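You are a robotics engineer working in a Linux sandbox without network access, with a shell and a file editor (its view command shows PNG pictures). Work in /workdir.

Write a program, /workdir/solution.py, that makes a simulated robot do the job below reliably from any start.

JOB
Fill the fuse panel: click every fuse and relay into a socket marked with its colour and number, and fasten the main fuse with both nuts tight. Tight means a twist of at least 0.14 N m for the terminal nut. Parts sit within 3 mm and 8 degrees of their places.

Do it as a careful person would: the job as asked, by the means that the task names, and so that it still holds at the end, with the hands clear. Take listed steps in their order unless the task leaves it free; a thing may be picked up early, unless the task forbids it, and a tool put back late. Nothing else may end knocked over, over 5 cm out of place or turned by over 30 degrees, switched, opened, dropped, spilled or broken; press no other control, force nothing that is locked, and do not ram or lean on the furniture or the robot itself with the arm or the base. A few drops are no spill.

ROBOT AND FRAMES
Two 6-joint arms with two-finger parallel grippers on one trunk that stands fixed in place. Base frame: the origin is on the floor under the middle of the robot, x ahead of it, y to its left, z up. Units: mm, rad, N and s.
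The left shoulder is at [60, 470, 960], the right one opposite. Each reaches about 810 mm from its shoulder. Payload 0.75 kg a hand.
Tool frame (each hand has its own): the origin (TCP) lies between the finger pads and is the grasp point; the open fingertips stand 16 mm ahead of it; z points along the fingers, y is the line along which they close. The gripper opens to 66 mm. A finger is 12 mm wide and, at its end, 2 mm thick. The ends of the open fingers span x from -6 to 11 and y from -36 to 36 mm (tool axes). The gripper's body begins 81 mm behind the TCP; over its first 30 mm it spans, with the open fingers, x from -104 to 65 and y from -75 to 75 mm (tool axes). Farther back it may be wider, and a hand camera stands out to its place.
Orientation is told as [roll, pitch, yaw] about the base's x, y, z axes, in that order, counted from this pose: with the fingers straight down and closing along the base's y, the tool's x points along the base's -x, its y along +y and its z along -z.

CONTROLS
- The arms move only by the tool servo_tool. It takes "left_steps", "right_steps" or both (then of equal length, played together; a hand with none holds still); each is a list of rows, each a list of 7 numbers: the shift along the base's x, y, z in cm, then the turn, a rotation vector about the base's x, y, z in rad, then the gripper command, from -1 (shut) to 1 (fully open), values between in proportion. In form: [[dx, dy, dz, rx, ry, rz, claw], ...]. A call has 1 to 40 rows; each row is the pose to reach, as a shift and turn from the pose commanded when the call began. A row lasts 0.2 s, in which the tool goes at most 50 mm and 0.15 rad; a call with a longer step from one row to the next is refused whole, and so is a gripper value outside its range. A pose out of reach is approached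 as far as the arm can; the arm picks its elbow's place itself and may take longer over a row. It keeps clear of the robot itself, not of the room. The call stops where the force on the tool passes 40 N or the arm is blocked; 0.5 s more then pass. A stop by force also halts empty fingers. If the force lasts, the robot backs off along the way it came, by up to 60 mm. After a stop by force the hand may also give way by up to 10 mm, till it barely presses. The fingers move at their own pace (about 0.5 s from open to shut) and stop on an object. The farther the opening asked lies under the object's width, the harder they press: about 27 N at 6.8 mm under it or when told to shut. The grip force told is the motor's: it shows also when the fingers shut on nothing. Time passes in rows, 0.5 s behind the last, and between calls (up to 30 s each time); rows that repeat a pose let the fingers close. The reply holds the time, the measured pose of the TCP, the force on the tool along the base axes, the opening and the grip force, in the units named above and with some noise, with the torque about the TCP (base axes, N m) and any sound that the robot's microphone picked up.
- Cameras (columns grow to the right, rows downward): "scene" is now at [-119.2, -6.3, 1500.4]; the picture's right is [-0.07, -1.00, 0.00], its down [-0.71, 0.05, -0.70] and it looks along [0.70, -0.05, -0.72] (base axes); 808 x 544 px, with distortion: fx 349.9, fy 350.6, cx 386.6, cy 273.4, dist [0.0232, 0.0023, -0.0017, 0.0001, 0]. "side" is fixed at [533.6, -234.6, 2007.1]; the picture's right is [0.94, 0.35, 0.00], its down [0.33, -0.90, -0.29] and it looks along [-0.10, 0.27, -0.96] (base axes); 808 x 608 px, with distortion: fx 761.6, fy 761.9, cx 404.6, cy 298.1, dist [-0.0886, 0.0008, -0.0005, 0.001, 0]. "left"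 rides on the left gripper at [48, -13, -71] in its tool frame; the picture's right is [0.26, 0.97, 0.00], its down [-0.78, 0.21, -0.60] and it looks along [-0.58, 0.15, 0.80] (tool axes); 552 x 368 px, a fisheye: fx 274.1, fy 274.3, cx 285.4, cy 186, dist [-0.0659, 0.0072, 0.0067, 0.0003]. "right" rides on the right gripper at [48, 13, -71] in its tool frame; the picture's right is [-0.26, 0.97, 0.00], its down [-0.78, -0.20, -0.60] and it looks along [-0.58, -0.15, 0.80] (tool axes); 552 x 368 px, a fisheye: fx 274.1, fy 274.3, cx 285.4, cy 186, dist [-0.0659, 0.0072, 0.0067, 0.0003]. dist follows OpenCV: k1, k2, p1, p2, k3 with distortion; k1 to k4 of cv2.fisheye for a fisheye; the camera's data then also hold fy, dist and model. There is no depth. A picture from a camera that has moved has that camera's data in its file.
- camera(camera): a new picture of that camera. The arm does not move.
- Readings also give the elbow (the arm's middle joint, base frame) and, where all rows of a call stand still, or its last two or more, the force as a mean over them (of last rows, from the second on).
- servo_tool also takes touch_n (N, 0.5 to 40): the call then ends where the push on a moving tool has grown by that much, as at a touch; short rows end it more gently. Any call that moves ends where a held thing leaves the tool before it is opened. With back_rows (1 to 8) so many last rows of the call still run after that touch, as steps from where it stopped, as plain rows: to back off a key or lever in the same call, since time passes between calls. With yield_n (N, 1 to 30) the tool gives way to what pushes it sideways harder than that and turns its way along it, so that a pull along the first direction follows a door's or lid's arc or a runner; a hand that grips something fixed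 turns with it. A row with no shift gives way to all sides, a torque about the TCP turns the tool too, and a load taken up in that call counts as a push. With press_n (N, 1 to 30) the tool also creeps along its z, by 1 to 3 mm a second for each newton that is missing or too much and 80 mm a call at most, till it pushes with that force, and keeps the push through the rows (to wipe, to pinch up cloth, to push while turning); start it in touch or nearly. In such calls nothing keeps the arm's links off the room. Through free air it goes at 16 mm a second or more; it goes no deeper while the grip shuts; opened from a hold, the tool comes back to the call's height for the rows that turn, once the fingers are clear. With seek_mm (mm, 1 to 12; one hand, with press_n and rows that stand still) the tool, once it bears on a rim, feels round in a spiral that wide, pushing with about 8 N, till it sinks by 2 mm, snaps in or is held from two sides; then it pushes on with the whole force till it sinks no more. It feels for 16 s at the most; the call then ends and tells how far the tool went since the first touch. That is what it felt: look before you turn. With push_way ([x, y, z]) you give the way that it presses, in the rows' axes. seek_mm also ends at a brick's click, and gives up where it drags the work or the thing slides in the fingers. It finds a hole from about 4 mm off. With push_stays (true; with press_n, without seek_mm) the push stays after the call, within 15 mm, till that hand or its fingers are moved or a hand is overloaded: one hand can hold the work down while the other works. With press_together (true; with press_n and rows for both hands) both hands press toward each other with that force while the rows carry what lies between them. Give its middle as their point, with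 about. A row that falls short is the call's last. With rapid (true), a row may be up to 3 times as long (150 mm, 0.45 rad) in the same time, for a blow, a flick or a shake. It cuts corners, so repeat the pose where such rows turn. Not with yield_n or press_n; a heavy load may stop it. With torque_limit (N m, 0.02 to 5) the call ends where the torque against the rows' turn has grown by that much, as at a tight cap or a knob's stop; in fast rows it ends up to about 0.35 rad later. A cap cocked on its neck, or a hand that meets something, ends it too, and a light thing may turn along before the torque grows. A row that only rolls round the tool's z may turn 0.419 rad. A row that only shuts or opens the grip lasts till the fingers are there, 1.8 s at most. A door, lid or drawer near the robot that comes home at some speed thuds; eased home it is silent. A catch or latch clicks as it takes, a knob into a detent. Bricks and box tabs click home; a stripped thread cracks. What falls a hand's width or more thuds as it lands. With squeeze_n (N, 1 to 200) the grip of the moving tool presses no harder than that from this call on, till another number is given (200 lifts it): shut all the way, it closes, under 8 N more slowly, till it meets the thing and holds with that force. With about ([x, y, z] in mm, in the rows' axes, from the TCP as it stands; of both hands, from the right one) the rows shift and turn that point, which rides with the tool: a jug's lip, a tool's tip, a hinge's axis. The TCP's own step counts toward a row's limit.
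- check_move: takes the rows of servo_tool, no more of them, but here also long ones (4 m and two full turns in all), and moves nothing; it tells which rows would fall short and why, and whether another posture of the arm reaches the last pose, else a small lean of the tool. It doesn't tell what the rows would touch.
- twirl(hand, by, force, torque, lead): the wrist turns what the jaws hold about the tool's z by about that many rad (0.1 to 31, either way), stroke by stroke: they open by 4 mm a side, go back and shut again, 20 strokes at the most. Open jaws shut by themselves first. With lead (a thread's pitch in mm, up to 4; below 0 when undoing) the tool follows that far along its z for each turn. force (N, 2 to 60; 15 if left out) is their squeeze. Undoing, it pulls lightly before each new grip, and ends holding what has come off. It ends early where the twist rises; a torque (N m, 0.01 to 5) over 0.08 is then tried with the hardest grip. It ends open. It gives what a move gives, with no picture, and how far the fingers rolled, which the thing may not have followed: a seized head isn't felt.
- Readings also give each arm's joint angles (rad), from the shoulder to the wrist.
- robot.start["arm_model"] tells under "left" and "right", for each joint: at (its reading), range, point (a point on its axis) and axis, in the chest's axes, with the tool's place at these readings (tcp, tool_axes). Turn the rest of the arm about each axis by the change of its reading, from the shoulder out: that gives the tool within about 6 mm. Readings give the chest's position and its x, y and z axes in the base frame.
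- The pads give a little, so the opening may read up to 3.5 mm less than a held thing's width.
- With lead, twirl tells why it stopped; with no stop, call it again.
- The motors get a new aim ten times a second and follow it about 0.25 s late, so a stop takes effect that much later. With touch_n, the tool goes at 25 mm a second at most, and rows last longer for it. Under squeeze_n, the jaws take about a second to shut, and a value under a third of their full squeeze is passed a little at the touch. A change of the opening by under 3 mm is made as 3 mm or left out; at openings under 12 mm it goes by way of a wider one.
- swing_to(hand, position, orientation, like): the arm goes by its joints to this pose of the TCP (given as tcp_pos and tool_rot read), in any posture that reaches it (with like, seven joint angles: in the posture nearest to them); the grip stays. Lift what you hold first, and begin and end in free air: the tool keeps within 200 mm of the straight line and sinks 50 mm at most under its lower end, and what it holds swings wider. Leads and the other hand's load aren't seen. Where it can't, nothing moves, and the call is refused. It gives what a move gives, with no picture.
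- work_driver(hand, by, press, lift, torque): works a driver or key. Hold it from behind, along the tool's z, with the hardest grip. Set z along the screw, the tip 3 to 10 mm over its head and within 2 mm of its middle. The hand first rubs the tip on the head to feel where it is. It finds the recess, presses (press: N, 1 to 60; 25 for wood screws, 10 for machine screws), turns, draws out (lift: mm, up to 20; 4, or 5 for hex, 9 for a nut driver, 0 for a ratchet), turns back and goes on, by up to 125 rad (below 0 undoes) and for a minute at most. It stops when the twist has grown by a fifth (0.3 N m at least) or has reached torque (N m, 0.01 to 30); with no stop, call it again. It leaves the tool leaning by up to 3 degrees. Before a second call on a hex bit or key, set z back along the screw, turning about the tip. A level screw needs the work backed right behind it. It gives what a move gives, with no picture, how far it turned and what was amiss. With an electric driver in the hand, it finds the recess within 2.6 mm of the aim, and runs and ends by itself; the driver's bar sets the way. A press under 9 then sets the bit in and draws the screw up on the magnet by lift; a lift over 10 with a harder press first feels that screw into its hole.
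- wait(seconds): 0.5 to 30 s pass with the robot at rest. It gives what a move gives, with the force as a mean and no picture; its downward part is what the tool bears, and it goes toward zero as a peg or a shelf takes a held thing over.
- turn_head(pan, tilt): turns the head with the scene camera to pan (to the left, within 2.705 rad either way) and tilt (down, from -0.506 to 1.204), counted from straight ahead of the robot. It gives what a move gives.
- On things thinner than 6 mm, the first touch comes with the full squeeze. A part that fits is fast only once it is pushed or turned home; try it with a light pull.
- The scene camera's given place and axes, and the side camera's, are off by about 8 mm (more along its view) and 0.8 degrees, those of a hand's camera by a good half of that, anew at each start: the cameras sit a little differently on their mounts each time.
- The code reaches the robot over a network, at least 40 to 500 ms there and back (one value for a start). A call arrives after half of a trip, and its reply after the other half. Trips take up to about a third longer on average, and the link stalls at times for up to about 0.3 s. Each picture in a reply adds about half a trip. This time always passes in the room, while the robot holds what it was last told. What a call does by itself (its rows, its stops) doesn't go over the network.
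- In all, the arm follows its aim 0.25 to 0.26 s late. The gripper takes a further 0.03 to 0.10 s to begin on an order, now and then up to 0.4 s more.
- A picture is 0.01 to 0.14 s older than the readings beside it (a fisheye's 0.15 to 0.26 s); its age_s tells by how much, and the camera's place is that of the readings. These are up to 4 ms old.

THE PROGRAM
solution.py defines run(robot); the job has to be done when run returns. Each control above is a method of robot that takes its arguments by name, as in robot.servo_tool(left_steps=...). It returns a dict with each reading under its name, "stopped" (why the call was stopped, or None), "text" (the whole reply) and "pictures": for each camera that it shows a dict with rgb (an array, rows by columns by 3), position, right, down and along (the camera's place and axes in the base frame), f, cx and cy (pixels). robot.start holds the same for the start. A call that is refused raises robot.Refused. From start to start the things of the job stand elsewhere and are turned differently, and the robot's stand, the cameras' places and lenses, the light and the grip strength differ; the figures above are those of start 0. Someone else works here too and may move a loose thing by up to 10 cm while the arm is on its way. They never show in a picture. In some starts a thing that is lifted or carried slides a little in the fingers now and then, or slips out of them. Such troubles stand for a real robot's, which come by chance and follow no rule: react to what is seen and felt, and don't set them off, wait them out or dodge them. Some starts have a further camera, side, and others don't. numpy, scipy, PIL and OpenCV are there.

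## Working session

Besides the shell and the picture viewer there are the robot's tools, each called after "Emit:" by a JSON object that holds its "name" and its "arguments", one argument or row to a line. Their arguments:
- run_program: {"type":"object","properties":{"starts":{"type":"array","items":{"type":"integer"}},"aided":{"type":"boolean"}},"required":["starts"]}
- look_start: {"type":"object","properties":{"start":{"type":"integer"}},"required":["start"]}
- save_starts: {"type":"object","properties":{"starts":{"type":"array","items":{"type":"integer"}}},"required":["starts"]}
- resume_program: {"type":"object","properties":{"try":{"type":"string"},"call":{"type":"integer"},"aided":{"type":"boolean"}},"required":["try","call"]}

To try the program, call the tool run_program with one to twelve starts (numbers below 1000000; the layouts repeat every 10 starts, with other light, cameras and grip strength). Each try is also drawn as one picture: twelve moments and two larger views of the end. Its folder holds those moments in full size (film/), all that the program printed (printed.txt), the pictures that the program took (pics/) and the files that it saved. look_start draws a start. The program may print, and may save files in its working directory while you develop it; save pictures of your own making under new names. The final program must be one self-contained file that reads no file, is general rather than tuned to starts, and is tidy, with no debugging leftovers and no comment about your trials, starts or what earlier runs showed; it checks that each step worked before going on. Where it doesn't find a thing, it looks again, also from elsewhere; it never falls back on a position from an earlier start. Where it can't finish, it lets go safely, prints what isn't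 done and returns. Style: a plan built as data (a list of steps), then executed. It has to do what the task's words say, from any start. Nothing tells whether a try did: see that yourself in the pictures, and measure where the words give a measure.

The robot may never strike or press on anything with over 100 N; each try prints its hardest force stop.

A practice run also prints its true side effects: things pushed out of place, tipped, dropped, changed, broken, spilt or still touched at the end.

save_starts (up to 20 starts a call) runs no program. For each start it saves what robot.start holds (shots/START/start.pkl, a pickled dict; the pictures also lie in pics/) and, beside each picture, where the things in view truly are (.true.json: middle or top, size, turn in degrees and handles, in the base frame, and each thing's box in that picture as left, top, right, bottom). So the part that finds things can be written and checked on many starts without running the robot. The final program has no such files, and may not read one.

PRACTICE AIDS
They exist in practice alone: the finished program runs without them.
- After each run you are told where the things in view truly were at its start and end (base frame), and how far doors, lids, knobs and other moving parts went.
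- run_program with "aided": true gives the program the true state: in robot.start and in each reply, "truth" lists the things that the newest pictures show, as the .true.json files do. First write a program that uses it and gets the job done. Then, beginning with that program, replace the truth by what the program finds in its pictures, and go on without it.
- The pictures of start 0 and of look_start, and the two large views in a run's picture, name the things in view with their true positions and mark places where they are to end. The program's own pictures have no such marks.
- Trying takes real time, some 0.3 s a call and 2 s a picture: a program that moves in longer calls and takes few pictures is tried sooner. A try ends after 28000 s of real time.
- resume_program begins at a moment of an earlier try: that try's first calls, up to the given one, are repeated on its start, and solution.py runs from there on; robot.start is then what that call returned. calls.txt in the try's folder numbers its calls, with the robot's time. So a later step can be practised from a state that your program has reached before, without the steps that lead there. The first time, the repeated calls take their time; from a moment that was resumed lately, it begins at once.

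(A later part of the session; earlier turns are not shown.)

```bash
cd /workdir && cat src/k_job.py src/f_room.py
```

```text
# ----------------------------------------------------------------------------------------------
# The job: looking.
# ----------------------------------------------------------------------------------------------

class Eyes:
    """Keeps the picture of the bench up to date."""

    def __init__(self, robot):
        self.robot = robot
        self.arms = [Arm(robot, "left"), Arm(robot, "right")]
        self.room = Room()
        self.panel_guess = None             # the panel's pose as the scene camera has it
        self.busy = None                    # the arm that is over the bench
        self.views = []                     # the pictures of the latest search

    def withdraw(self, arm):
        travel(arm, self.room, inv(arm.base) @ arm.rest, None if arm.load else FULL_OPENING)

    def use(self, arm):
        """Sends the other arm back to its resting place."""
        if self.busy not in (None, arm):
            self.withdraw(self.busy)
        self.busy = arm

    def spot_panel(self):
        for pan, tilt in ((None, None), (0.15, 0.85), (-0.3, 0.85), (0.5, 0.85)):
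            if pan is not None:
                self.robot.turn_head(pan=pan, tilt=tilt)
            score, T = find_panel(View(self.robot.camera(camera="scene")["pictures"]["scene"]))
            if score > 0.45:
                return T
        raise Trouble("the panel is not to be seen")

    def find_panel(self):
        for arm in self.arms:
            arm.anchor()
            arm.learn(arm.follow(arm.arc(arm.q, arm.joints_for(arm.rest)), 38, FULL_OPENING))
        self.panel_guess = self.spot_panel()
        for arm in self.arms:
            arm.base = self.panel_guess

    def follow_panel(self, M):
        """Moves the world with the panel, whose pose has become M; what stands beside the panel stays behind."""
        B = pose(rz(heading(M[:3, 0])), M[:3, 3] * (1, 1, 0))
        self.panel_guess = self.panel_guess @ B
        for arm in self.arms:
            arm.base = arm.base @ B
        for view in self.views:
            view.T = view.T @ B
        self.room.area, *self.room.holders = (solid.at(inv(B)) for solid in [self.room.area, *self.room.holders])
        for part in self.room.parts:
            if part.T is not None and self.room.height(part.middle) < -1:
                part.T = inv(B) @ part.T

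    def recheck_panel(self, arm):
        """Looks at the panel from above; if it is not where it was, finds it again from afar."""
        for afar in (False, True):
            if afar:
                self.withdraw(arm)
                self.follow_panel(inv(self.panel_guess) @ self.spot_panel())
            travel(arm, self.room, vantage(arm, self.room, (0, 0, 0), 170)[0])
            if self.look(arm).placed:
                return
        raise Trouble("the panel is not to be made out")

    def approach(self, arm, T, opening):
        """Goes to a pose over the panel; returns a picture from there that shows where the panel is."""
        self.use(arm)
        for _ in range(2):
            travel(arm, self.room, T, opening)
            if (view := self.look(arm)).placed:
                return view
            self.recheck_panel(arm)
        raise Trouble("the panel is not to be made out from close by")

    def calibrate(self, side):
        """Looks at the panel in postures as unlike each other as can be, till the arm knows where its hand is."""
        arm = self.arms[side == "right"]
        self.use(arm)
        views = []
        while len(arm.sightings) < 9 and len(views) < 16:
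            count = len(arm.sightings)
            target = np.array([25 * np.cos(2.4 * len(views)), 20 * arm.sign + 45 * np.sin(2.4 * len(views)), 0])
            T, cost = vantages(arm, self.room, target, 160 if count < 4 else 135)
            q = arm.joints_for(T) * (6, 4, 3, 1.5, 1.5, 0.5)
            if views:
                known = np.array([view.q for view in views]) * (6, 4, 3, 1.5, 1.5, 0.5)
                cost = 0.35 * cost - norm(q[:, None] - known, axis=2).min(1)
            travel(arm, self.room, T[cost.argmin()], (FULL_OPENING, 16.0)[len(views) % 2])
            views.append(arm.look())
            near, turn = (14, 0.04) if count == 0 else (5, 0.025) if count < 4 else (2, 0.01)
            fit = fit_panel(arm, views[-1], [near] * 3 + [turn] * 3, wide=True)
            if fit.support > 0.5 and fit.good > 80:
                record_sighting(arm, views[-1], fit)
                arm.calibrate(self.panel_guess)
        if len(arm.sightings) < 6:
            raise Trouble(f"the {side} camera does not make out the panel")
        fit_fingers(arm, views)
        arm.calibrate(self.panel_guess)
        for view in views:
            arm.locate(view)
        arm.neutral = panel_grey(views)
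        for view in views:
            view.neutral = arm.neutral
        self.views += views

    def read_labels(self):
        """Reads what belongs in each socket; that is also the list of the parts to look for."""
        self.room.labels, self.views = read_labels(self.views), []
        self.room.parts = [Part(kind, colour) for (kind, _, _), colour in zip(SOCKETS, self.room.labels)]
        self.room.parts += [Part("main", "black"), Part("nut", "brass"), Part("nut", "brass")]

    def look(self, arm):
        """Takes a picture and sets it, and the hand's pose, right by the panel if that shows."""
        view = arm.look()
        if arm.load:
            arm.load.T = view.tool @ arm.load.H
        solids = self.room.solids()[2:]
        fit = fit_panel(arm, view, [1.5] * 3 + [0.006] * 3, solids)
        if fit.seen > 35 and fit.support < 0.92:
            wide = fit_panel(arm, view, [6] * 3 + [0.03] * 3, solids, wide=True)
            fit = wide if wide.good > 1.08 * fit.good + 6 else fit
        view.placed = fit.good > 30 and fit.support > (0.55 if fit.good > 60 else 0.85)
        view.misplaced = fit.seen > 150 and fit.support < 0.35
        if view.placed:
            tool = twist(untwist(view.tool @ inv(fit.X)))
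            arm.place(view.q, tool)
            moved_by = norm((inv(arm.local) @ tool - tool)[:2, 3]) + 60 * abs(heading(arm.local[:3, 0]))
            if self.room.unseen and fit.good > 60 and len(arm.sightings) < 30:
                record_sighting(arm, view, fit)
                arm.calibrate(self.panel_guess)
            elif fit.good > 60 and moved_by > (3.5 if fit.good > 150 else 6.5):
                self.follow_panel(inv(arm.local))
            arm.place(view.q, tool)
            arm.locate(view)
        return view

    def scan(self, arm, P, times=2, distance=190.0):
        """Takes pictures till each of these points of the bench has shown in `times` of them, or cannot."""
        eyes, counts = [], np.zeros(len(P))
        while (counts < times).any():
            wanting = P[counts < times]
            nearest = wanting[np.argmin(arm.sign * wanting[:, 1] + 0.3 * np.abs(wanting[:, 0]))]
            T, _ = vantage(arm, self.room, wanting[norm(wanting - nearest, axis=1) < 130].mean(0), distance, eyes)
            gained = np.zeros(len(P), bool)
            if T is not None:
                self.use(arm)
                travel(arm, self.room, T, FULL_OPENING)
                self.views.append(self.look(arm))
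                eyes.append(self.views[-1].eye)
                gained = shows(self.views[-1], P, self.room.supports()[1:])
            counts += gained
            counts[~gained & (norm(P - nearest, axis=1) < 45)] += 1

    def survey(self, middle=(0, 0), radius=np.inf, distance=190.0):
        """Looks over the bench round a place, each arm on its side."""
        P = apply(self.room.area.T, ground(np.arange(-160, 161, 20), np.arange(-400, 401, 20), 0)).reshape(-1, 3)
        P[:, 2] = self.room.height(P) + 9
        P = P[norm(P[:, :2] - middle[:2], axis=1) < radius]
        self.views, split = [], 0 if radius > 200 else -1000 * np.sign(middle[1] + 40)
        for arm in sorted(self.arms, key=lambda arm: arm is not self.busy):
            self.scan(arm, P[arm.sign * (P[:, 1] - split) > 0], 2, distance)

    def find_parts(self):
        for distance in (190, 150):
            self.survey(distance=distance)
            self.take_stock([part for part in self.room.parts if part.T is None], LIKELY)
            if len(self.room.holders) == 2 and all(part.T is not None for part in self.room.parts):
                break
        self.room.unseen = 0.0

    def check_holders(self):
        """Finds the holders or sets their places right; what stands on a holder goes with it."""
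        room = self.room
        for sign in (1, -1):
            old = next((holder for holder in room.holders if holder.T[1, 3] * sign > 0), None)
            new, fit = fit_holder(old, self.views, [room.panel]) if old else (None, None)
            if old is None or (fit.seen > 150 and fit.support < 0.28):
                new = find_holder(self.views, sign, room)
            elif fit.good < 100:
                new = None
            if new and old:
                M = min((new.T @ pose(rz(turn)) @ inv(old.T) for turn in (0, np.pi)), key=lambda M: -M[0, 0])
                for part in self.loose():
                    if part.T is not None and old.distance(part.middle * (1, 1, 0) + BENCH * EZ) < 1:
                        part.T = M @ part.T
            if new:
                room.holders = [holder for holder in room.holders if holder is not old] + [new]

    def loose(self):
        return [part for part in self.room.parts if part.home is None and part.H is None]

    def take_stock(self, wanted, least):
        """Brings the places of things up to date. A wanted part must show; another is kept unless it shows elsewhere."""
        self.check_holders()
        unsure = {}
        for part in sorted(self.loose(), key=lambda part: list(SOLIDS).index(part.kind)):
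            views = [] if part.T is None else self.views_of(part)
            if part.T is None or ((views or part in wanted) and not self.track(part, views)):
                unsure[part], part.T = part.T, None
        for part in unsure:
            detect(part, self.views, self.room, SURE, thorough=False)
        for part, T in unsure.items():
            if part.T is None and part in wanted:
                detect(part, self.views, self.room, least)
        for part, T in unsure.items():
            if part.T is None and part not in wanted and T is not None:
                part.T = T if self.room.vacant((T @ SOLIDS[part.kind][0].T)[:3, 3], part) else None
        for part in self.loose():
            if part.T is not None:
                part.T = shift(0, 0, max(0, BENCH - apply(part.T, part.points(99))[:, 2].min())) @ part.T

    def views_of(self, part):
        """The three nearest pictures in which most of the part shows."""
        P, solids = apply(part.T, part.points(6)), self.room.solids(part)
        clear = [view for view in self.views if shows(view, P[P[:, 2] > part.middle[2]], solids).mean() > 0.7]
        return sorted(clear, key=lambda view: norm(view.eye - part.middle))[:3]

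    def track(self, part, views, scale=1.0, least=0.55):
        """Refines the pose of a part that rests; False if the pictures do not bear it out."""
        doubt = np.multiply(LEVEL_DOUBT, (scale, scale, 1.3, 1, 1, scale))
        if not part.level:
            doubt[2:5] = 2 * scale, 0.05 * scale, 0.05 * scale
        T, fit = fit_part(part.kind, part.T, views, self.room.solids(part), shift(part.middle), doubt)
        if fit.good > least * (fit.seen + 5):
            part.T = T
        return part.T is T

    def find(self, part, near, closely=True):
        """Looks for a part that may not be where it was thought to be, farther and farther round that place."""
        rounds = (45, 130, 0.82), (130, 170, 0.82), (np.inf, 190, 0.82), (np.inf, 150, LIKELY)
        for radius, distance, least in rounds[not closely:]:
            self.survey(near, radius, distance)
            self.take_stock([part], least)
            if part.T is not None:
                return
        raise Trouble(f"the {part.name} is not to be found")


# ----------------------------------------------------------------------------------------------
# Solids: what hides what, what touches what, and which edges show.
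# ----------------------------------------------------------------------------------------------

def box_points(low, high, step):
    """Points along the edges of a box."""
    axes = [np.linspace(a, b, max(2, int(np.ceil((b - a) / step)) + 1)) for a, b in zip(low, high)]
    P = np.stack(np.meshgrid(*axes, indexing="ij"), -1).reshape(-1, 3)
    return P[((P == low) | (P == high)).sum(1) >= 2]


HAND_BODY = np.concatenate(
    [box_points(np.array(low), np.array(high), 26) for low, high in (
        ((42, -26, -92), (58, 0, -69)), ((-25, -78, -115), (25, 78, -81)), ((-40, -40, -200), (40, 40, -115)))]
    + [[(66, y, z) for y in (-26, -13, 0) for z in (-84, -105)]]
    + [[(x, y, z) for y in (-22, 0, 22)] for x, z in ((-104, -97), (-112, -119), (-83, -105), (-62, -112))])
FINGER_HEIGHTS = np.array([16.0, 12, 8, 3, -3, -10, -18, -27, -37, -47, -60, -72])


def hand_points(arm, opening):
    return np.r_[finger_points(opening, FINGER_HEIGHTS, 3).reshape(-1, 3), HAND_BODY * (1, arm.sign, 1)]


class Solid:
    """A box, or an upright cylinder that fills it, between two corners in the frame T."""

    def __init__(self, low, high, is_round=False, T=np.eye(4)):
        low, high = np.array(low, float), np.array(high, float)
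        self.T, self.half, self.round = T @ shift((low + high) / 2), (high - low) / 2, is_round

    def at(self, T):
        return Solid(-self.half, self.half, self.round, T @ self.T)

    def local(self, P):
        return (P - self.T[:3, 3]) @ self.T[:3, :3]

    def distance(self, P):
        Q = self.local(P)
        d = np.abs(Q) - self.half
        if self.round:
            d = np.stack([np.hypot(Q[..., 0], Q[..., 1]) - self.half[0], d[..., 2]], -1)
        return np.sqrt((np.maximum(d, 0) ** 2).sum(-1)) + np.minimum(d.max(-1), 0)

    def entry(self, eye, P, grow=0.0):
        """The share of the way from the eye to each point at which the solid is met; infinite if it is not."""
        a, half = self.local(eye), self.half + grow
        d = self.local(P) - a + 1e-9
        ends = (-half - a) / d, (half - a) / d
        enter, leave = np.minimum(*ends).max(-1), np.maximum(*ends).min(-1)
        if self.round:
            dd = (d[..., :2] ** 2).sum(-1)
            middle = -(d[..., :2] @ a[:2]) / dd
            square = middle ** 2 - (a[:2] @ a[:2] - half[0] ** 2) / dd
            chord = np.sign(square) * np.sqrt(np.abs(square))
            enter, leave = np.maximum(enter, middle - chord), np.minimum(leave, middle + chord)
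        return np.where((enter < leave) & (enter > 0), enter, np.inf)

    def points(self, step):
        if not self.round:
            return apply(self.T, box_points(-self.half, self.half, step))
        ring = np.array([(np.cos(a), np.sin(a), z) for a in np.arange(12) * np.pi / 6 for z in (-1, 1)])
        return apply(self.T, ring * self.half)

    def edges(self, eye, step=2.0):
        """The edges and outlines that face the eye, except those that it cannot tell from a neighbour."""
        eye, half, spec = self.local(eye), self.half - min(0.25, self.half.min() / 4), []
        if self.round:
            side = np.arccos(min(1, half[0] / norm(eye[:2])))
            for a in heading(eye) + np.array([-side, side]):
                out = np.array([np.cos(a), np.sin(a), 0])
                count = int(half[2] * norm(unit(eye)[:2]) + 0.5)
                spec.append(((out - 0.7 * EZ) * half, (out + 0.7 * EZ) * half, out, count))
            for out, end in itertools.product(circle(0, 0, 0, 1, 28)[:, 0], (-1, 1)):
                p = (out + end * EZ) * half
                wall, lid = unit(eye - p) @ out * half[2], unit(eye - p)[2] * end * half[0]
                if max(wall, lid) > 0 and not 0 < min(wall, lid) < 0.7:
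                    spec.append((p - np.cross(EZ, out), p + np.cross(EZ, out), out + end * EZ, 1))
        else:
            for k, s, t in itertools.product(range(3), (-1, 1), (-1, 1)):
                along, u, v = np.roll(np.eye(3), -k, 0) * [[1], [s], [t]]
                p, length = (u + v) * half, half[k] - 1.2
                sight = unit(eye - p)
                widths = 2 * sight @ u * abs(v @ half), 2 * sight @ v * abs(u @ half)
                if length > 0.5 and max(widths) > 0 and not 0 < min(widths) < 1.4:
                    count = int(2 * length * norm(np.cross(sight, along)) / step + 0.7)
                    spec.append((p - length * along, p + length * along, u + v, count))
        return moved(self.T, lines(spec))


def in_sight(eye, P, solids, grow=-0.6):
    free = np.ones(P.shape[:-1], bool)
    for solid in solids:
        free &= solid.entry(eye, P, grow) > 1
    return free


def past_fingers(view, P):
    """Which of the points close to a hand its camera sees past the fingers."""
    Q = apply(view.mount @ view.T, P)[:, None]
    x, y, z = np.moveaxis(Q + (view.mount[:3, 3] - Q) * np.linspace(0.005, 0.7, 40)[:, None], -1, 0)
    x0, x1, y0, y1 = (np.interp(-z, -FINGER[:, 0], FINGER[:, k]) for k in range(1, 5))
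    y = np.abs(y) - view.opening / 2
    return ~((z < 17) & (x > x0 - 1) & (x < x1 + 1) & (y > y0 - 0.8) & (y < y1 + 1)).any(1)


def shows(view, P, solids, farthest=290.0):
    """Which of the points a picture shows from near and steep enough."""
    ray = P - view.eye
    clear = sample(view.hidden.astype(np.float32), view.pixels(P)) == 0
    return clear & (norm(ray, axis=-1) < farthest) & (unit(ray)[..., 2] < -0.55) & in_sight(view.eye, P, solids)


def numerals(length, width, z):
    """Edge points that most pairs of digits have on the box round them; outward is into the ink."""
    spec = []
    for s, t in itertools.product((-1, 1), (-1, 1)):
        x, y = s * length / 2, t * width / 2
        spec += [((0.28 * x, y, z), (0.68 * x, y, z), (0, -t, 0), 3), ((x, 0.2 * y, z), (x, 0.65 * y, z), (-s, 0, 0), 2)]
    return lines(spec)


def part_edges(kind, eye):
    """The edges of a part that an eye at this place in the part's frame can see."""
    edges = [solid.edges(eye) for solid in SOLIDS[kind]]
    if kind in MARKS and unit(eye - MARKS[kind][0, 0])[2] > 0.35:
        edges.append(MARKS[kind])
    edges = np.concatenate(edges)
    return edges[in_sight(eye, edges[:, 0], SOLIDS[kind], -0.4)]


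SOLIDS = {
    "blade": [Solid((-14.5, -4.5, 0), (14.5, 4.5, 22)), Solid((-12, -1, -12), (-4, 1, 0)), Solid((4, -1, -12), (12, 1, 0))],
    "cartridge": [Solid((-7.5, -6, 0), (7.5, 6, 28))],
    "relay": [Solid((-13, -11, 0), (13, 11, 24)), Solid((-9, -6, -12), (9, -4, 0)), Solid((-9, 4, -12), (9, 6, 0))],
    "main": [Solid((-12.5, -8.5, 0), (12.5, 8.5, 14)), Solid((-34, -8, 2), (-12.5, 8, 4)),
             Solid((12.5, -8, 2), (34, 8, 4))],
    "nut": [Solid((-10, -10, 6.5), (10, 10, 17), True), Solid((-5.5, -5.5, 0), (5.5, 5.5, 6.5), True)],
}
# What shows on the top of a part: its number, or its holes.
MARKS = {"cartridge": numerals(8.3, 7.7, 28), "relay": numerals(17.2, 15.7, 24), "nut": circle(0, 0, 17, -3.2, 14),
         "main": np.concatenate([circle(x, 0, 4, -3.3, 14) for x in (-25, 25)])}
```

```bash
cd /workdir && cat src/g_plan.py
```

```text
# ----------------------------------------------------------------------------------------------
# The things on the bench, and ways to get a part from where it is to where it belongs.
# ----------------------------------------------------------------------------------------------

class Part:
    def __init__(self, kind, colour, T=None):
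        self.kind, self.colour, self.T = kind, colour, T
        self.level = True                   # it rests flat on its support
        self.arm, self.H, self.width = None, None, None     # the arm that holds it, its pose in that hand, the grip
        self.home = None                    # its pose once it is fitted
        self.tries = 0                      # how often it has been offered to its place in the present grip
        self.slips = []                     # the hand's axes in tries to slide it that left it where it was
        self.elusive = False                # it is there, but shows badly from close by
        self.phantoms = []                  # places where it was thought to be, and a close look did not find it

    @property
    def name(self):
        return f"{self.colour} {self.kind}"

    @property
    def middle(self):
        return apply(self.T, SOLIDS[self.kind][0].T[:3, 3])

    def hold(self, allowance=1.5):
        return Hold(self.arm, [inv(self.H)], self.width, allowance=allowance)

    def solids(self):
        return [] if self.T is None else [solid.at(self.T) for solid in SOLIDS[self.kind]]

    def points(self, step):
        """Points along its edges, in its own frame."""
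        return np.concatenate([solid.points(step) for solid in SOLIDS[self.kind]])


class Room:
    def __init__(self):
        self.parts = []
        self.bench = Solid((-600, -900, -90), (900, 900, BENCH))
        self.panel = Solid((-83, -124, BENCH), (83, 124, 0))
        self.skirt = Solid((-86, -127, BENCH), (86, 127, -20))
        self.area = Solid((-140, -333, -90), (200, 480, 400))       # the free part of the bench
        self.holders, self.labels = [], []
        self.blocked = []                   # places where a part could not be put down
        self.studs = [Solid((x - r, y - r, 0), (x + r, y + r, top), True)
                      for x, y in STUDS for r, top in ((3, STUD_TOP), (9, COLLAR_TOP))]
        self.unseen = 40.0                  # how high things may stand that have not been looked at

    def supports(self):
        return [self.bench, self.panel, *self.holders]

    def solids(self, but=None):
        parts = [solid for part in self.parts if part is not but for solid in part.solids()]
        return self.supports() + [self.skirt] + self.studs + parts

    def vacant(self, p, but):
        return all(part.solids()[0].distance(p) > 2.5 for part in self.parts if part is not but and part.T is not None)

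    def height(self, P):
        """Height of the bench, panel or holder under these points."""
        z = np.full(np.shape(P)[:-1], BENCH)
        for solid in self.supports()[1:]:
            inside = (np.abs(solid.local(P)[..., :2]) < solid.half[:2]).all(-1)
            z = np.where(inside, solid.T[2, 3] + solid.half[2], z)
        return z

    def gaps(self, P, but=None, most=14.0):
        """Distance of each point from the nearest thing, up to `most`."""
        flat = P.reshape(-1, 3)
        ahead = self.area.half[0] + 5 - (flat - self.area.T[:3, 3]) @ self.area.T[:3, 0]
        gap = np.minimum(most, ahead + np.maximum(flat[:, 2] - 250, 0))
        low = np.flatnonzero(flat[:, 2] < 36 + most)
        Q, near = np.ascontiguousarray(flat[low].T), np.full(len(low), most)
        for solid in self.solids(but):
            span = np.abs(solid.T[:3, :3]) @ solid.half + most
            close = np.flatnonzero(np.abs(Q[1] - solid.T[1, 3]) < span[1])
            close = close[(np.abs(Q[0, close] - solid.T[0, 3]) < span[0]) & (Q[2, close] < solid.T[2, 3] + span[2])]
            near[close] = np.minimum(near[close], solid.distance(Q[:, close].T))
        gap[low] = np.minimum(gap[low], near)
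        return gap.reshape(P.shape[:-1])

    def spare(self, arm, tools, opening, but=None):
        """For each pose, the room that the fingers and the gripper's body have beyond a safe margin."""
        points = hand_points(arm, opening)
        margin = np.interp(-points[:, 2], (-16, -5, 27, 45), (0, 2, 4, 7.5))
        spare = self.gaps(apply_each(tools, points), but, 20.0) - margin
        return spare[:, points[:, 2] > -30].min(1), spare[:, points[:, 2] <= -30].min(1)

    def crowding(self, arm, tools, opening, but=None, allowance=0.0):
        """What the nearness of other things costs the gripper in each pose; infinite where it has too little room."""
        fingers, body = self.spare(arm, tools, opening, but)
        fingers, body = fingers + allowance, body + 2 * allowance
        cost = 1.5 * np.exp(-np.abs(fingers) / 1.5) + 2 * np.exp(-np.abs(body) / 4)
        return np.where(np.minimum(fingers, body) > 0, cost, np.inf)


def skewed(axis, about, angle):
    return rot(np.multiply(about, np.radians(angle))) @ axis


# Ways to pinch each kind: closing axis, width, middle between the fingertips, extra cost.
PINCHES = {
    "blade": [(EX, 29, (0, 0, 14), 0), (EY, 9, (0, 0, 15), 0), (EX, 29, (0, 0, 6), 0.8), (EX, 29, (0, 0, 18), 1)]
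    + [(EZ, 34, (x, 0, 5), 2.5) for x in (-8, -5, 5, 8)],
    "cartridge": [(EX, 15, (0, 0, 21), 0), (EY, 12, (0, 0, 21), 0), (EZ, 28, (0, 0, 14), 1)],
    "relay": [(EX, 26, (0, 0, 15), 0), (EY, 22, (0, 0, 15), 0)]
    + [(skewed(EX, EZ, a), 34, (0, 0, 15), 6) for a in (-40.2, 40.2)],
    "main": [(EY, 17, (0, 0, 8), 0), (EX, 25, (0, 0, 10), 0.5)],
    "nut": [(EX, 20, (0, 0, 12), 0)],
}
SYMMETRY = {"blade": 2, "cartridge": 2, "relay": 2, "main": 2, "nut": 24}
# Ways to rest, the usual one first: the part's axes, and the degrees after which a turn looks the same.
UPRIGHT, ON_FACE, ON_SIDE, ON_HEAD = np.eye(3), rx(np.pi / 2), ry(np.pi / 2), rx(np.pi)
FACES = {"blade": [(ON_FACE, 360), (ON_SIDE, 360), (ON_HEAD, 180)],
         "cartridge": [(UPRIGHT, 180), (ON_FACE, 360), (ON_SIDE, 360), (ON_HEAD, 180)],
         "relay": [(UPRIGHT, 180), (ON_FACE, 360), (ON_SIDE, 360), (ON_HEAD, 180)],
         "main": [(UPRIGHT, 180), (ON_FACE, 360), (ON_HEAD, 180)],
         "nut": [(UPRIGHT, 1), (ON_FACE, 360), (ON_HEAD, 1)]}
APPROACH_GAP, RELEASE_GAP = 5.0, 3.5
FRICTION = 0.8                              # of a part on the bench
LEG_COST, TOO_TIGHT, HOPELESS = 2.5, 12.0, 20.0


class Hold:
    """One arm and the tool poses, in a part's frame, in which it may pinch the part across one width."""

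    def __init__(self, arm, G, width, cost=0.0, allowance=0.0):
        self.arm, self.G, self.width, self.cost, self.allowance = arm, np.asarray(G), width, cost, allowance

    def crowding(self, room, part, tools):
        return room.crowding(self.arm, tools, self.width + 2 * APPROACH_GAP, part, self.allowance)

    def options(self, places):
        """For each pose of the part and grasp that are within the arm's reach: both indices, the tool's pose and a cost."""
        tilts, rises = (places[:, 2, :3] @ self.G[:, :3, k].T for k in (1, 2))
        i, j = np.nonzero((np.abs(tilts) < 0.35) & (rises < 0.04 * self.allowance - 0.55))
        tools = places[i] @ self.G[j]
        near = norm(self.arm.kin.wrist(self.arm.base @ tools), axis=1) < MAX_REACH + 12
        i, j, tools = i[near], j[near], tools[near]
        slack = np.minimum(self.arm.slack(tools), self.arm.slack(shift(0, 0, 25) @ tools) + 4) if len(i) else i
        slack = slack + 3 * self.allowance
        lean = np.arccos(np.clip(-tools[:, 2, 2], -1, 1))
        camera_low = np.maximum(0, 0.3 - tools[:, 2, 0])
        cost = self.cost + 3 * np.exp(-slack / 12) + lean ** 2 + 8 * tools[:, 2, 1] ** 2 + 0.4 * camera_low
        return [a[slack > 0] for a in (i, j, tools, cost)]


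@functools.cache
def holds_of(arm, kind):
    holds = []
    for axis, width, middle, cost in PINCHES[kind]:
        back = unit(np.cross(axis, EY if abs(axis[1]) < 0.5 else EX))
        G = []
        for angle, side in itertools.product(np.radians(np.arange(0, 360, 3)), (-1, 1)):
            z = -rot(axis * angle) @ back
            R = np.c_[np.cross(side * axis, z), side * axis, z]
            G.append(pose(R, middle - R @ (FINGERTIP - (2.5 if kind == "nut" else 0.5) * EZ)))
        holds.append(Hold(arm, G, width, cost))
    return holds


def alike(kind, T):
    """All poses in which the part looks and fits the same."""
    return [T @ pose(rz(2 * np.pi * k / SYMMETRY[kind])) for k in range(SYMMETRY[kind])]


def resting(kind, R, x, y, z):
    """The pose with these axes in which the part rests on a surface at height z, its body's middle over (x, y)."""
    points = np.concatenate([solid.points(50) for solid in SOLIDS[kind]]) @ R.T
    middle = R @ SOLIDS[kind][0].T[:3, 3]
    return pose(R, (x - middle[0], y - middle[1], z - points[:, 2].min()))


def stops_for(room, part, faces):
    """Poses in which a part can be put down for a new grip: before the panel, between its sockets, on the block."""
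    sites = [(x, y, z) for x, z in ((-109, BENCH), (-71.5, 0), (-16.5, 0), (30.5, 0)) for y in range(-105, 106, 30)]
    for holder in room.holders:
        if np.allclose(2 * holder.half[:2], HOLDERS[0][0]):
            sites += list(apply(holder.T, ground((-48, 8, 64), (-25, 0, 25), holder.half[2]).reshape(-1, 3)))
    if part.H is not None:
        faces = faces + [face @ rz(np.pi) for face in faces if abs(face[2, 2]) < 0.9]
    turned = np.array([resting(part.kind, rz(yaw) @ face, 0, 0, 0)
                       for face in faces for yaw in np.radians(range(0, 360, 15))])
    sites = [site for site in sites if all(norm((site - place)[:2]) > 35 for place in room.blocked[-3:])]
    stops = np.concatenate([shift(site) @ turned for site in sites])
    P = apply_each(stops, part.points(8))
    gap = np.full(len(stops), np.inf)
    for solid in room.solids(part)[1:]:
        near = (P[..., 2].min(1) < solid.points(99)[:, 2].max() - 1) & (solid.distance(stops[:, :3, 3]) < 50)
        gap[near] = np.minimum(gap[near], solid.distance(P[near]).min(1))
    return stops[(gap > 4) & (room.area.distance(P).max(1) < -15)]


class Leg:
    """One carry: the arm takes the part from `source` to `target` with the tool at G in the part's frame."""

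    def __init__(self, hold, G, source, target, last):
        self.arm, self.width, self.G, self.source, self.target, self.last = hold.arm, hold.width, G, source, target, last


def cheapest(room, part, holds, places, sources, goals, most):
    """The cheapest chain of legs from one of the first places to one of the last ones, and its cost.

    A step is one grasp in one place. The room round the gripper is only checked for the steps that matter."""
    steps = []
    for k, hold in enumerate(holds):
        i, j, tools, cost = hold.options(places)
        near_edge = (i >= sources) & (np.abs(places[i, 0, 3] + 90) < 32) & (np.abs(places[i, 1, 3]) < 130)
        steps.append([i, 0 * i + k, 256 * k + j, tools, cost + 0.6 * near_edge])
    place, owner, grasp, tools, cost = (np.concatenate(column) for column in zip(*steps))
    unchecked = np.ones(len(cost), bool)

    def least(index, values, size):
        out = np.full(size, np.inf)
        np.minimum.at(out, index, values)
        return out

    def spread(reached, in_hand=False):
        """Costs of standing in each place, and of holding each grasp, after no, one, two... legs."""
        stands, holding = [np.where(reached, 0.0, np.inf)], []
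        for leg in range(most):
            holding.append(least(grasp, stands[-1][place] + cost, 256 * len(holds)))
            if in_hand and leg == 0:
                holding[0][0] = 0.0
            stands.append(least(place, holding[-1][grasp] + cost + LEG_COST, len(places)))
        return stands, holding

    index = np.arange(len(places))
    while True:
        (before, held), (after, holding) = spread(index < sources, part.H is not None), spread(index >= len(places) - goals)
        after, holding = np.minimum.accumulate(after), np.minimum.accumulate(holding)
        totals = [stand[len(places) - goals:].min() for stand in before]
        if np.isinf(min(totals)):
            return None, np.inf
        through = cost + LEG_COST + np.min(
            [before[n][place] + holding[most - 1 - n][grasp] for n in range(most)]
            + [held[n][grasp] + after[most - 1 - n][place] for n in range(most)], 0)
        if not (unchecked & (through < min(totals) + 1e-6)).any():
            break
        due = np.flatnonzero(unchecked & np.isfinite(through))
        due = due[np.argsort(through[due])[:600]]
        for k in set(owner[due]):
            some = due[owner[due] == k]
            cost[some] += holds[k].crowding(room, part, tools[some])
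        unchecked[due] = False
    legs, count = [], int(np.argmin(totals))
    here = len(places) - goals + before[count][len(places) - goals:].argmin()
    for n in reversed(range(count)):
        put = np.where(place == here, held[n][grasp] + cost, np.inf).argmin()
        take = np.where(grasp == grasp[put], before[n][place] + cost, np.inf).argmin()
        hold = holds[owner[put]]
        legs.insert(0, Leg(hold, hold.G[grasp[put] % 256], places[place[take]], places[here], n == count - 1))
        here = place[take]
    return legs, min(totals)


def route(room, arms, part, goals):
    """Legs that bring a part, resting or in a hand, into one of the goal poses; and their cost."""
    holds = [hold for arm in arms for hold in holds_of(arm, part.kind)]
    sources = alike(part.kind, part.T)
    if part.H is not None:
        holds, sources = [part.hold()] + holds, []
    best = cheapest(room, part, holds, np.array(sources + goals), len(sources), len(goals), 1)
    faces = [face for face, _ in FACES[part.kind][:-1]]
    for count, most, good in ((1, 3, 8.0), (len(faces), 4, np.inf)):
        if best[1] >= good:
            places = np.array(sources + list(stops_for(room, part, faces[:count])) + goals)
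            best = cheapest(room, part, holds, places, len(sources), len(goals), most)
    return best


def drag_effort(room, arm, part, tools, opening):
    """What it costs in reach and room to bear on a part's top in these poses; over TOO_TIGHT it cannot be done."""
    slack, spare = arm.slack(tools), np.full(len(tools), -20.0)
    near = slack > -8
    if near.any():
        spare[near] = np.minimum(*room.spare(arm, shift(0, 0, -1.5) @ tools[near], opening, part))
    return 1.5 * np.exp(-np.abs(slack) / 5) + 6 * np.maximum(0, -slack) + 3 * np.exp(-spare / 2.5)


def tipping(part, tips, way):
    """What it costs to slide a part that way by these points of its top: it tips when it bears on an edge."""
    body = part.solids()[0]
    feet = body.local(tips + 2 * FRICTION * (tips[:, 2:] - body.T[2, 3]) * way)
    margin = (body.half - np.abs(feet))[:, np.abs(body.T[2, :3]) < 0.7].min(1)
    return 24 / (1 + np.exp(margin / 1.2 - 1))


def fingertip_poses(room, arm, part, opening, way):
    """The handiest poses with a fingertip on the part's top, unlike those that have failed; its places; their costs."""
    body, random = part.solids()[0], np.random.default_rng(len(part.slips))
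    up = np.abs(body.T[2, :3]).argmax()
    top = body.half * np.eye(3)[up] * np.sign(body.T[2, up])
    spans = np.r_[(body.half - 3.5) * (top == 0), 0.6, 0.4, np.pi]
    toward, corners = heading(arm.shoulder - part.middle), tip_corners(opening)
    X = random.uniform(-1, 1, (3000, 6))
    for spread in (0.15, 0.1, 0.05, 0.03, None):
        *spots, swing, lean, roll = (X * spans).T
        tips = apply(body.T, top + np.transpose(spots))
        R = Rotation.from_euler("ZYZ", np.c_[toward + swing + np.pi, -0.7 - lean, roll]).as_matrix() @ DOWN
        turned = corners @ np.swapaxes(R, 1, 2)
        tools = poses(R, tips - turned[np.arange(len(R)), turned[..., 2].argmin(1)])
        costs = norm(spots, axis=0) / 5 + R[:, 2, 2]
        costs += sum(4 * np.exp(-3 * norm(R - slip, axis=(1, 2))) for slip in part.slips)
        best = np.argsort(costs + tipping(part, tips, way) + drag_effort(room, arm, part, tools, opening))[:15]
        if spread:
            X = np.clip(np.r_[X[best], np.repeat(X[best], 30, 0) + spread * random.normal(size=(450, 6))], -1, 1)
    return tools[best], tips[best], costs[best]


def pinch_effort(room, arm, part, move):
    """The mean cost of pinching a part that has been slid by `move`, give or take a little; far off it is hopeless."""
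    end = apply(move, part.middle)
    errors = [error for s in (-1, 1) for error in (shift(6 * s, 0, 0), shift(0, 6 * s, 0), pose(rz(0.14 * s)))]
    places = np.array([shift(end) @ error @ shift(-part.middle) @ part.T for error in errors])
    least = np.full(len(places), HOPELESS + norm(arm.shoulder - end) / 20)
    for hold in holds_of(arm, part.kind):
        i, _, tools, cost = hold.options(places)
        np.minimum.at(least, i, cost + hold.crowding(room, part, tools))
    return least.mean()


def best_slide(room, arm, part, opening, likely_way):
    """The cheapest straight slide with the fingertip set down for a likely way: its cost, the pose, and the shift."""
    P, obstacles, best = apply(part.T, part.points(5)), room.solids(part)[1:], (np.inf, None, EX)
    tools, tips, own_costs = fingertip_poses(room, arm, part, opening, likely_way)
    gap = min(2.0, min(solid.distance(P).min() for solid in obstacles) - 0.5)
    for angle in np.radians(range(0, 360, 8)):
        way, efforts = rz(angle) @ EX, []
        costs = own_costs + tipping(part, tips, way)
        for length in range(0, 241, 10):
            move = shift(length * way)
            efforts.append(drag_effort(room, arm, part, move @ tools, opening))
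            worst = np.max(efforts, 0)
            totals = np.where(worst < TOO_TIGHT, (worst + costs) / 3 + np.sum(efforts, 0) / 15 + length / 60, np.inf)
            if (totals.min() >= best[0]
                    or room.area.distance(apply(move, part.middle)) > max(-30, room.area.distance(part.middle))
                    or min(solid.distance(P + length * way).min() for solid in obstacles) < gap):
                break
            if length:
                total = totals.min() + pinch_effort(room, arm, part, move)
                best = min(best, (total, tools[totals.argmin()], length * way), key=first)
    return best


def plan_drag(room, arm, part, opening):
    """For a part that no grasp gets at: a cost, the pose with a fingertip on its top, the shift and the opening."""
    rough = best_slide(room, arm, part, opening, np.zeros(3))
    return *min(rough, best_slide(room, arm, part, opening, unit(rough[2])), key=first), opening


def plan_strokes(room, arms, nut):
    """How to turn a nut on its stud: the arm, the grasp, the azimuths of one clockwise stroke, and the opening."""
    best = (np.inf,)
    angles, down = np.arange(1.3, -1.31, -0.1), shift(*nut.T[:2, 3], NUT_SEAT)
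    for arm, lean, low, opening in itertools.product(arms, np.arange(0.4, 0.9, 0.07), (True, False), (31, 28)):
        R, azimuths = leaning(0, lean, low), angles + heading(arm.shoulder - down[:3, 3])
        G = pose(R, (0, 0, 12.5) - R @ (FINGERTIP - 2 * EZ))
        tools = np.array([down @ pose(rz(azimuth)) @ G for azimuth in azimuths])
        slack = arm.slack(tools)
        gap = room.gaps(apply_each(tools, finger_points(opening, np.arange(16.0, 4, -2), 5).reshape(-1, 3)), nut).min(1)
        cost = np.where(slack > 3, 2 * np.exp(-np.abs(slack) / 9), np.inf) + room.crowding(arm, tools, opening, nut)
        cost += 12 / (1 + np.exp(3 * (gap - 1.7)))
        for count in range(4, 17):
            worst = np.lib.stride_tricks.sliding_window_view(cost, count).max(1)
            total = worst.min() + 60 / count + 2 * lean + 0.5 * (opening < 31) + 0.7 * (not low)
            best = min(best, (total, arm, G, azimuths[worst.argmin():][:count], opening), key=first)
    if np.isinf(best[0]):
        raise Trouble("there is no room to turn the nut")
    return best[1:]
```

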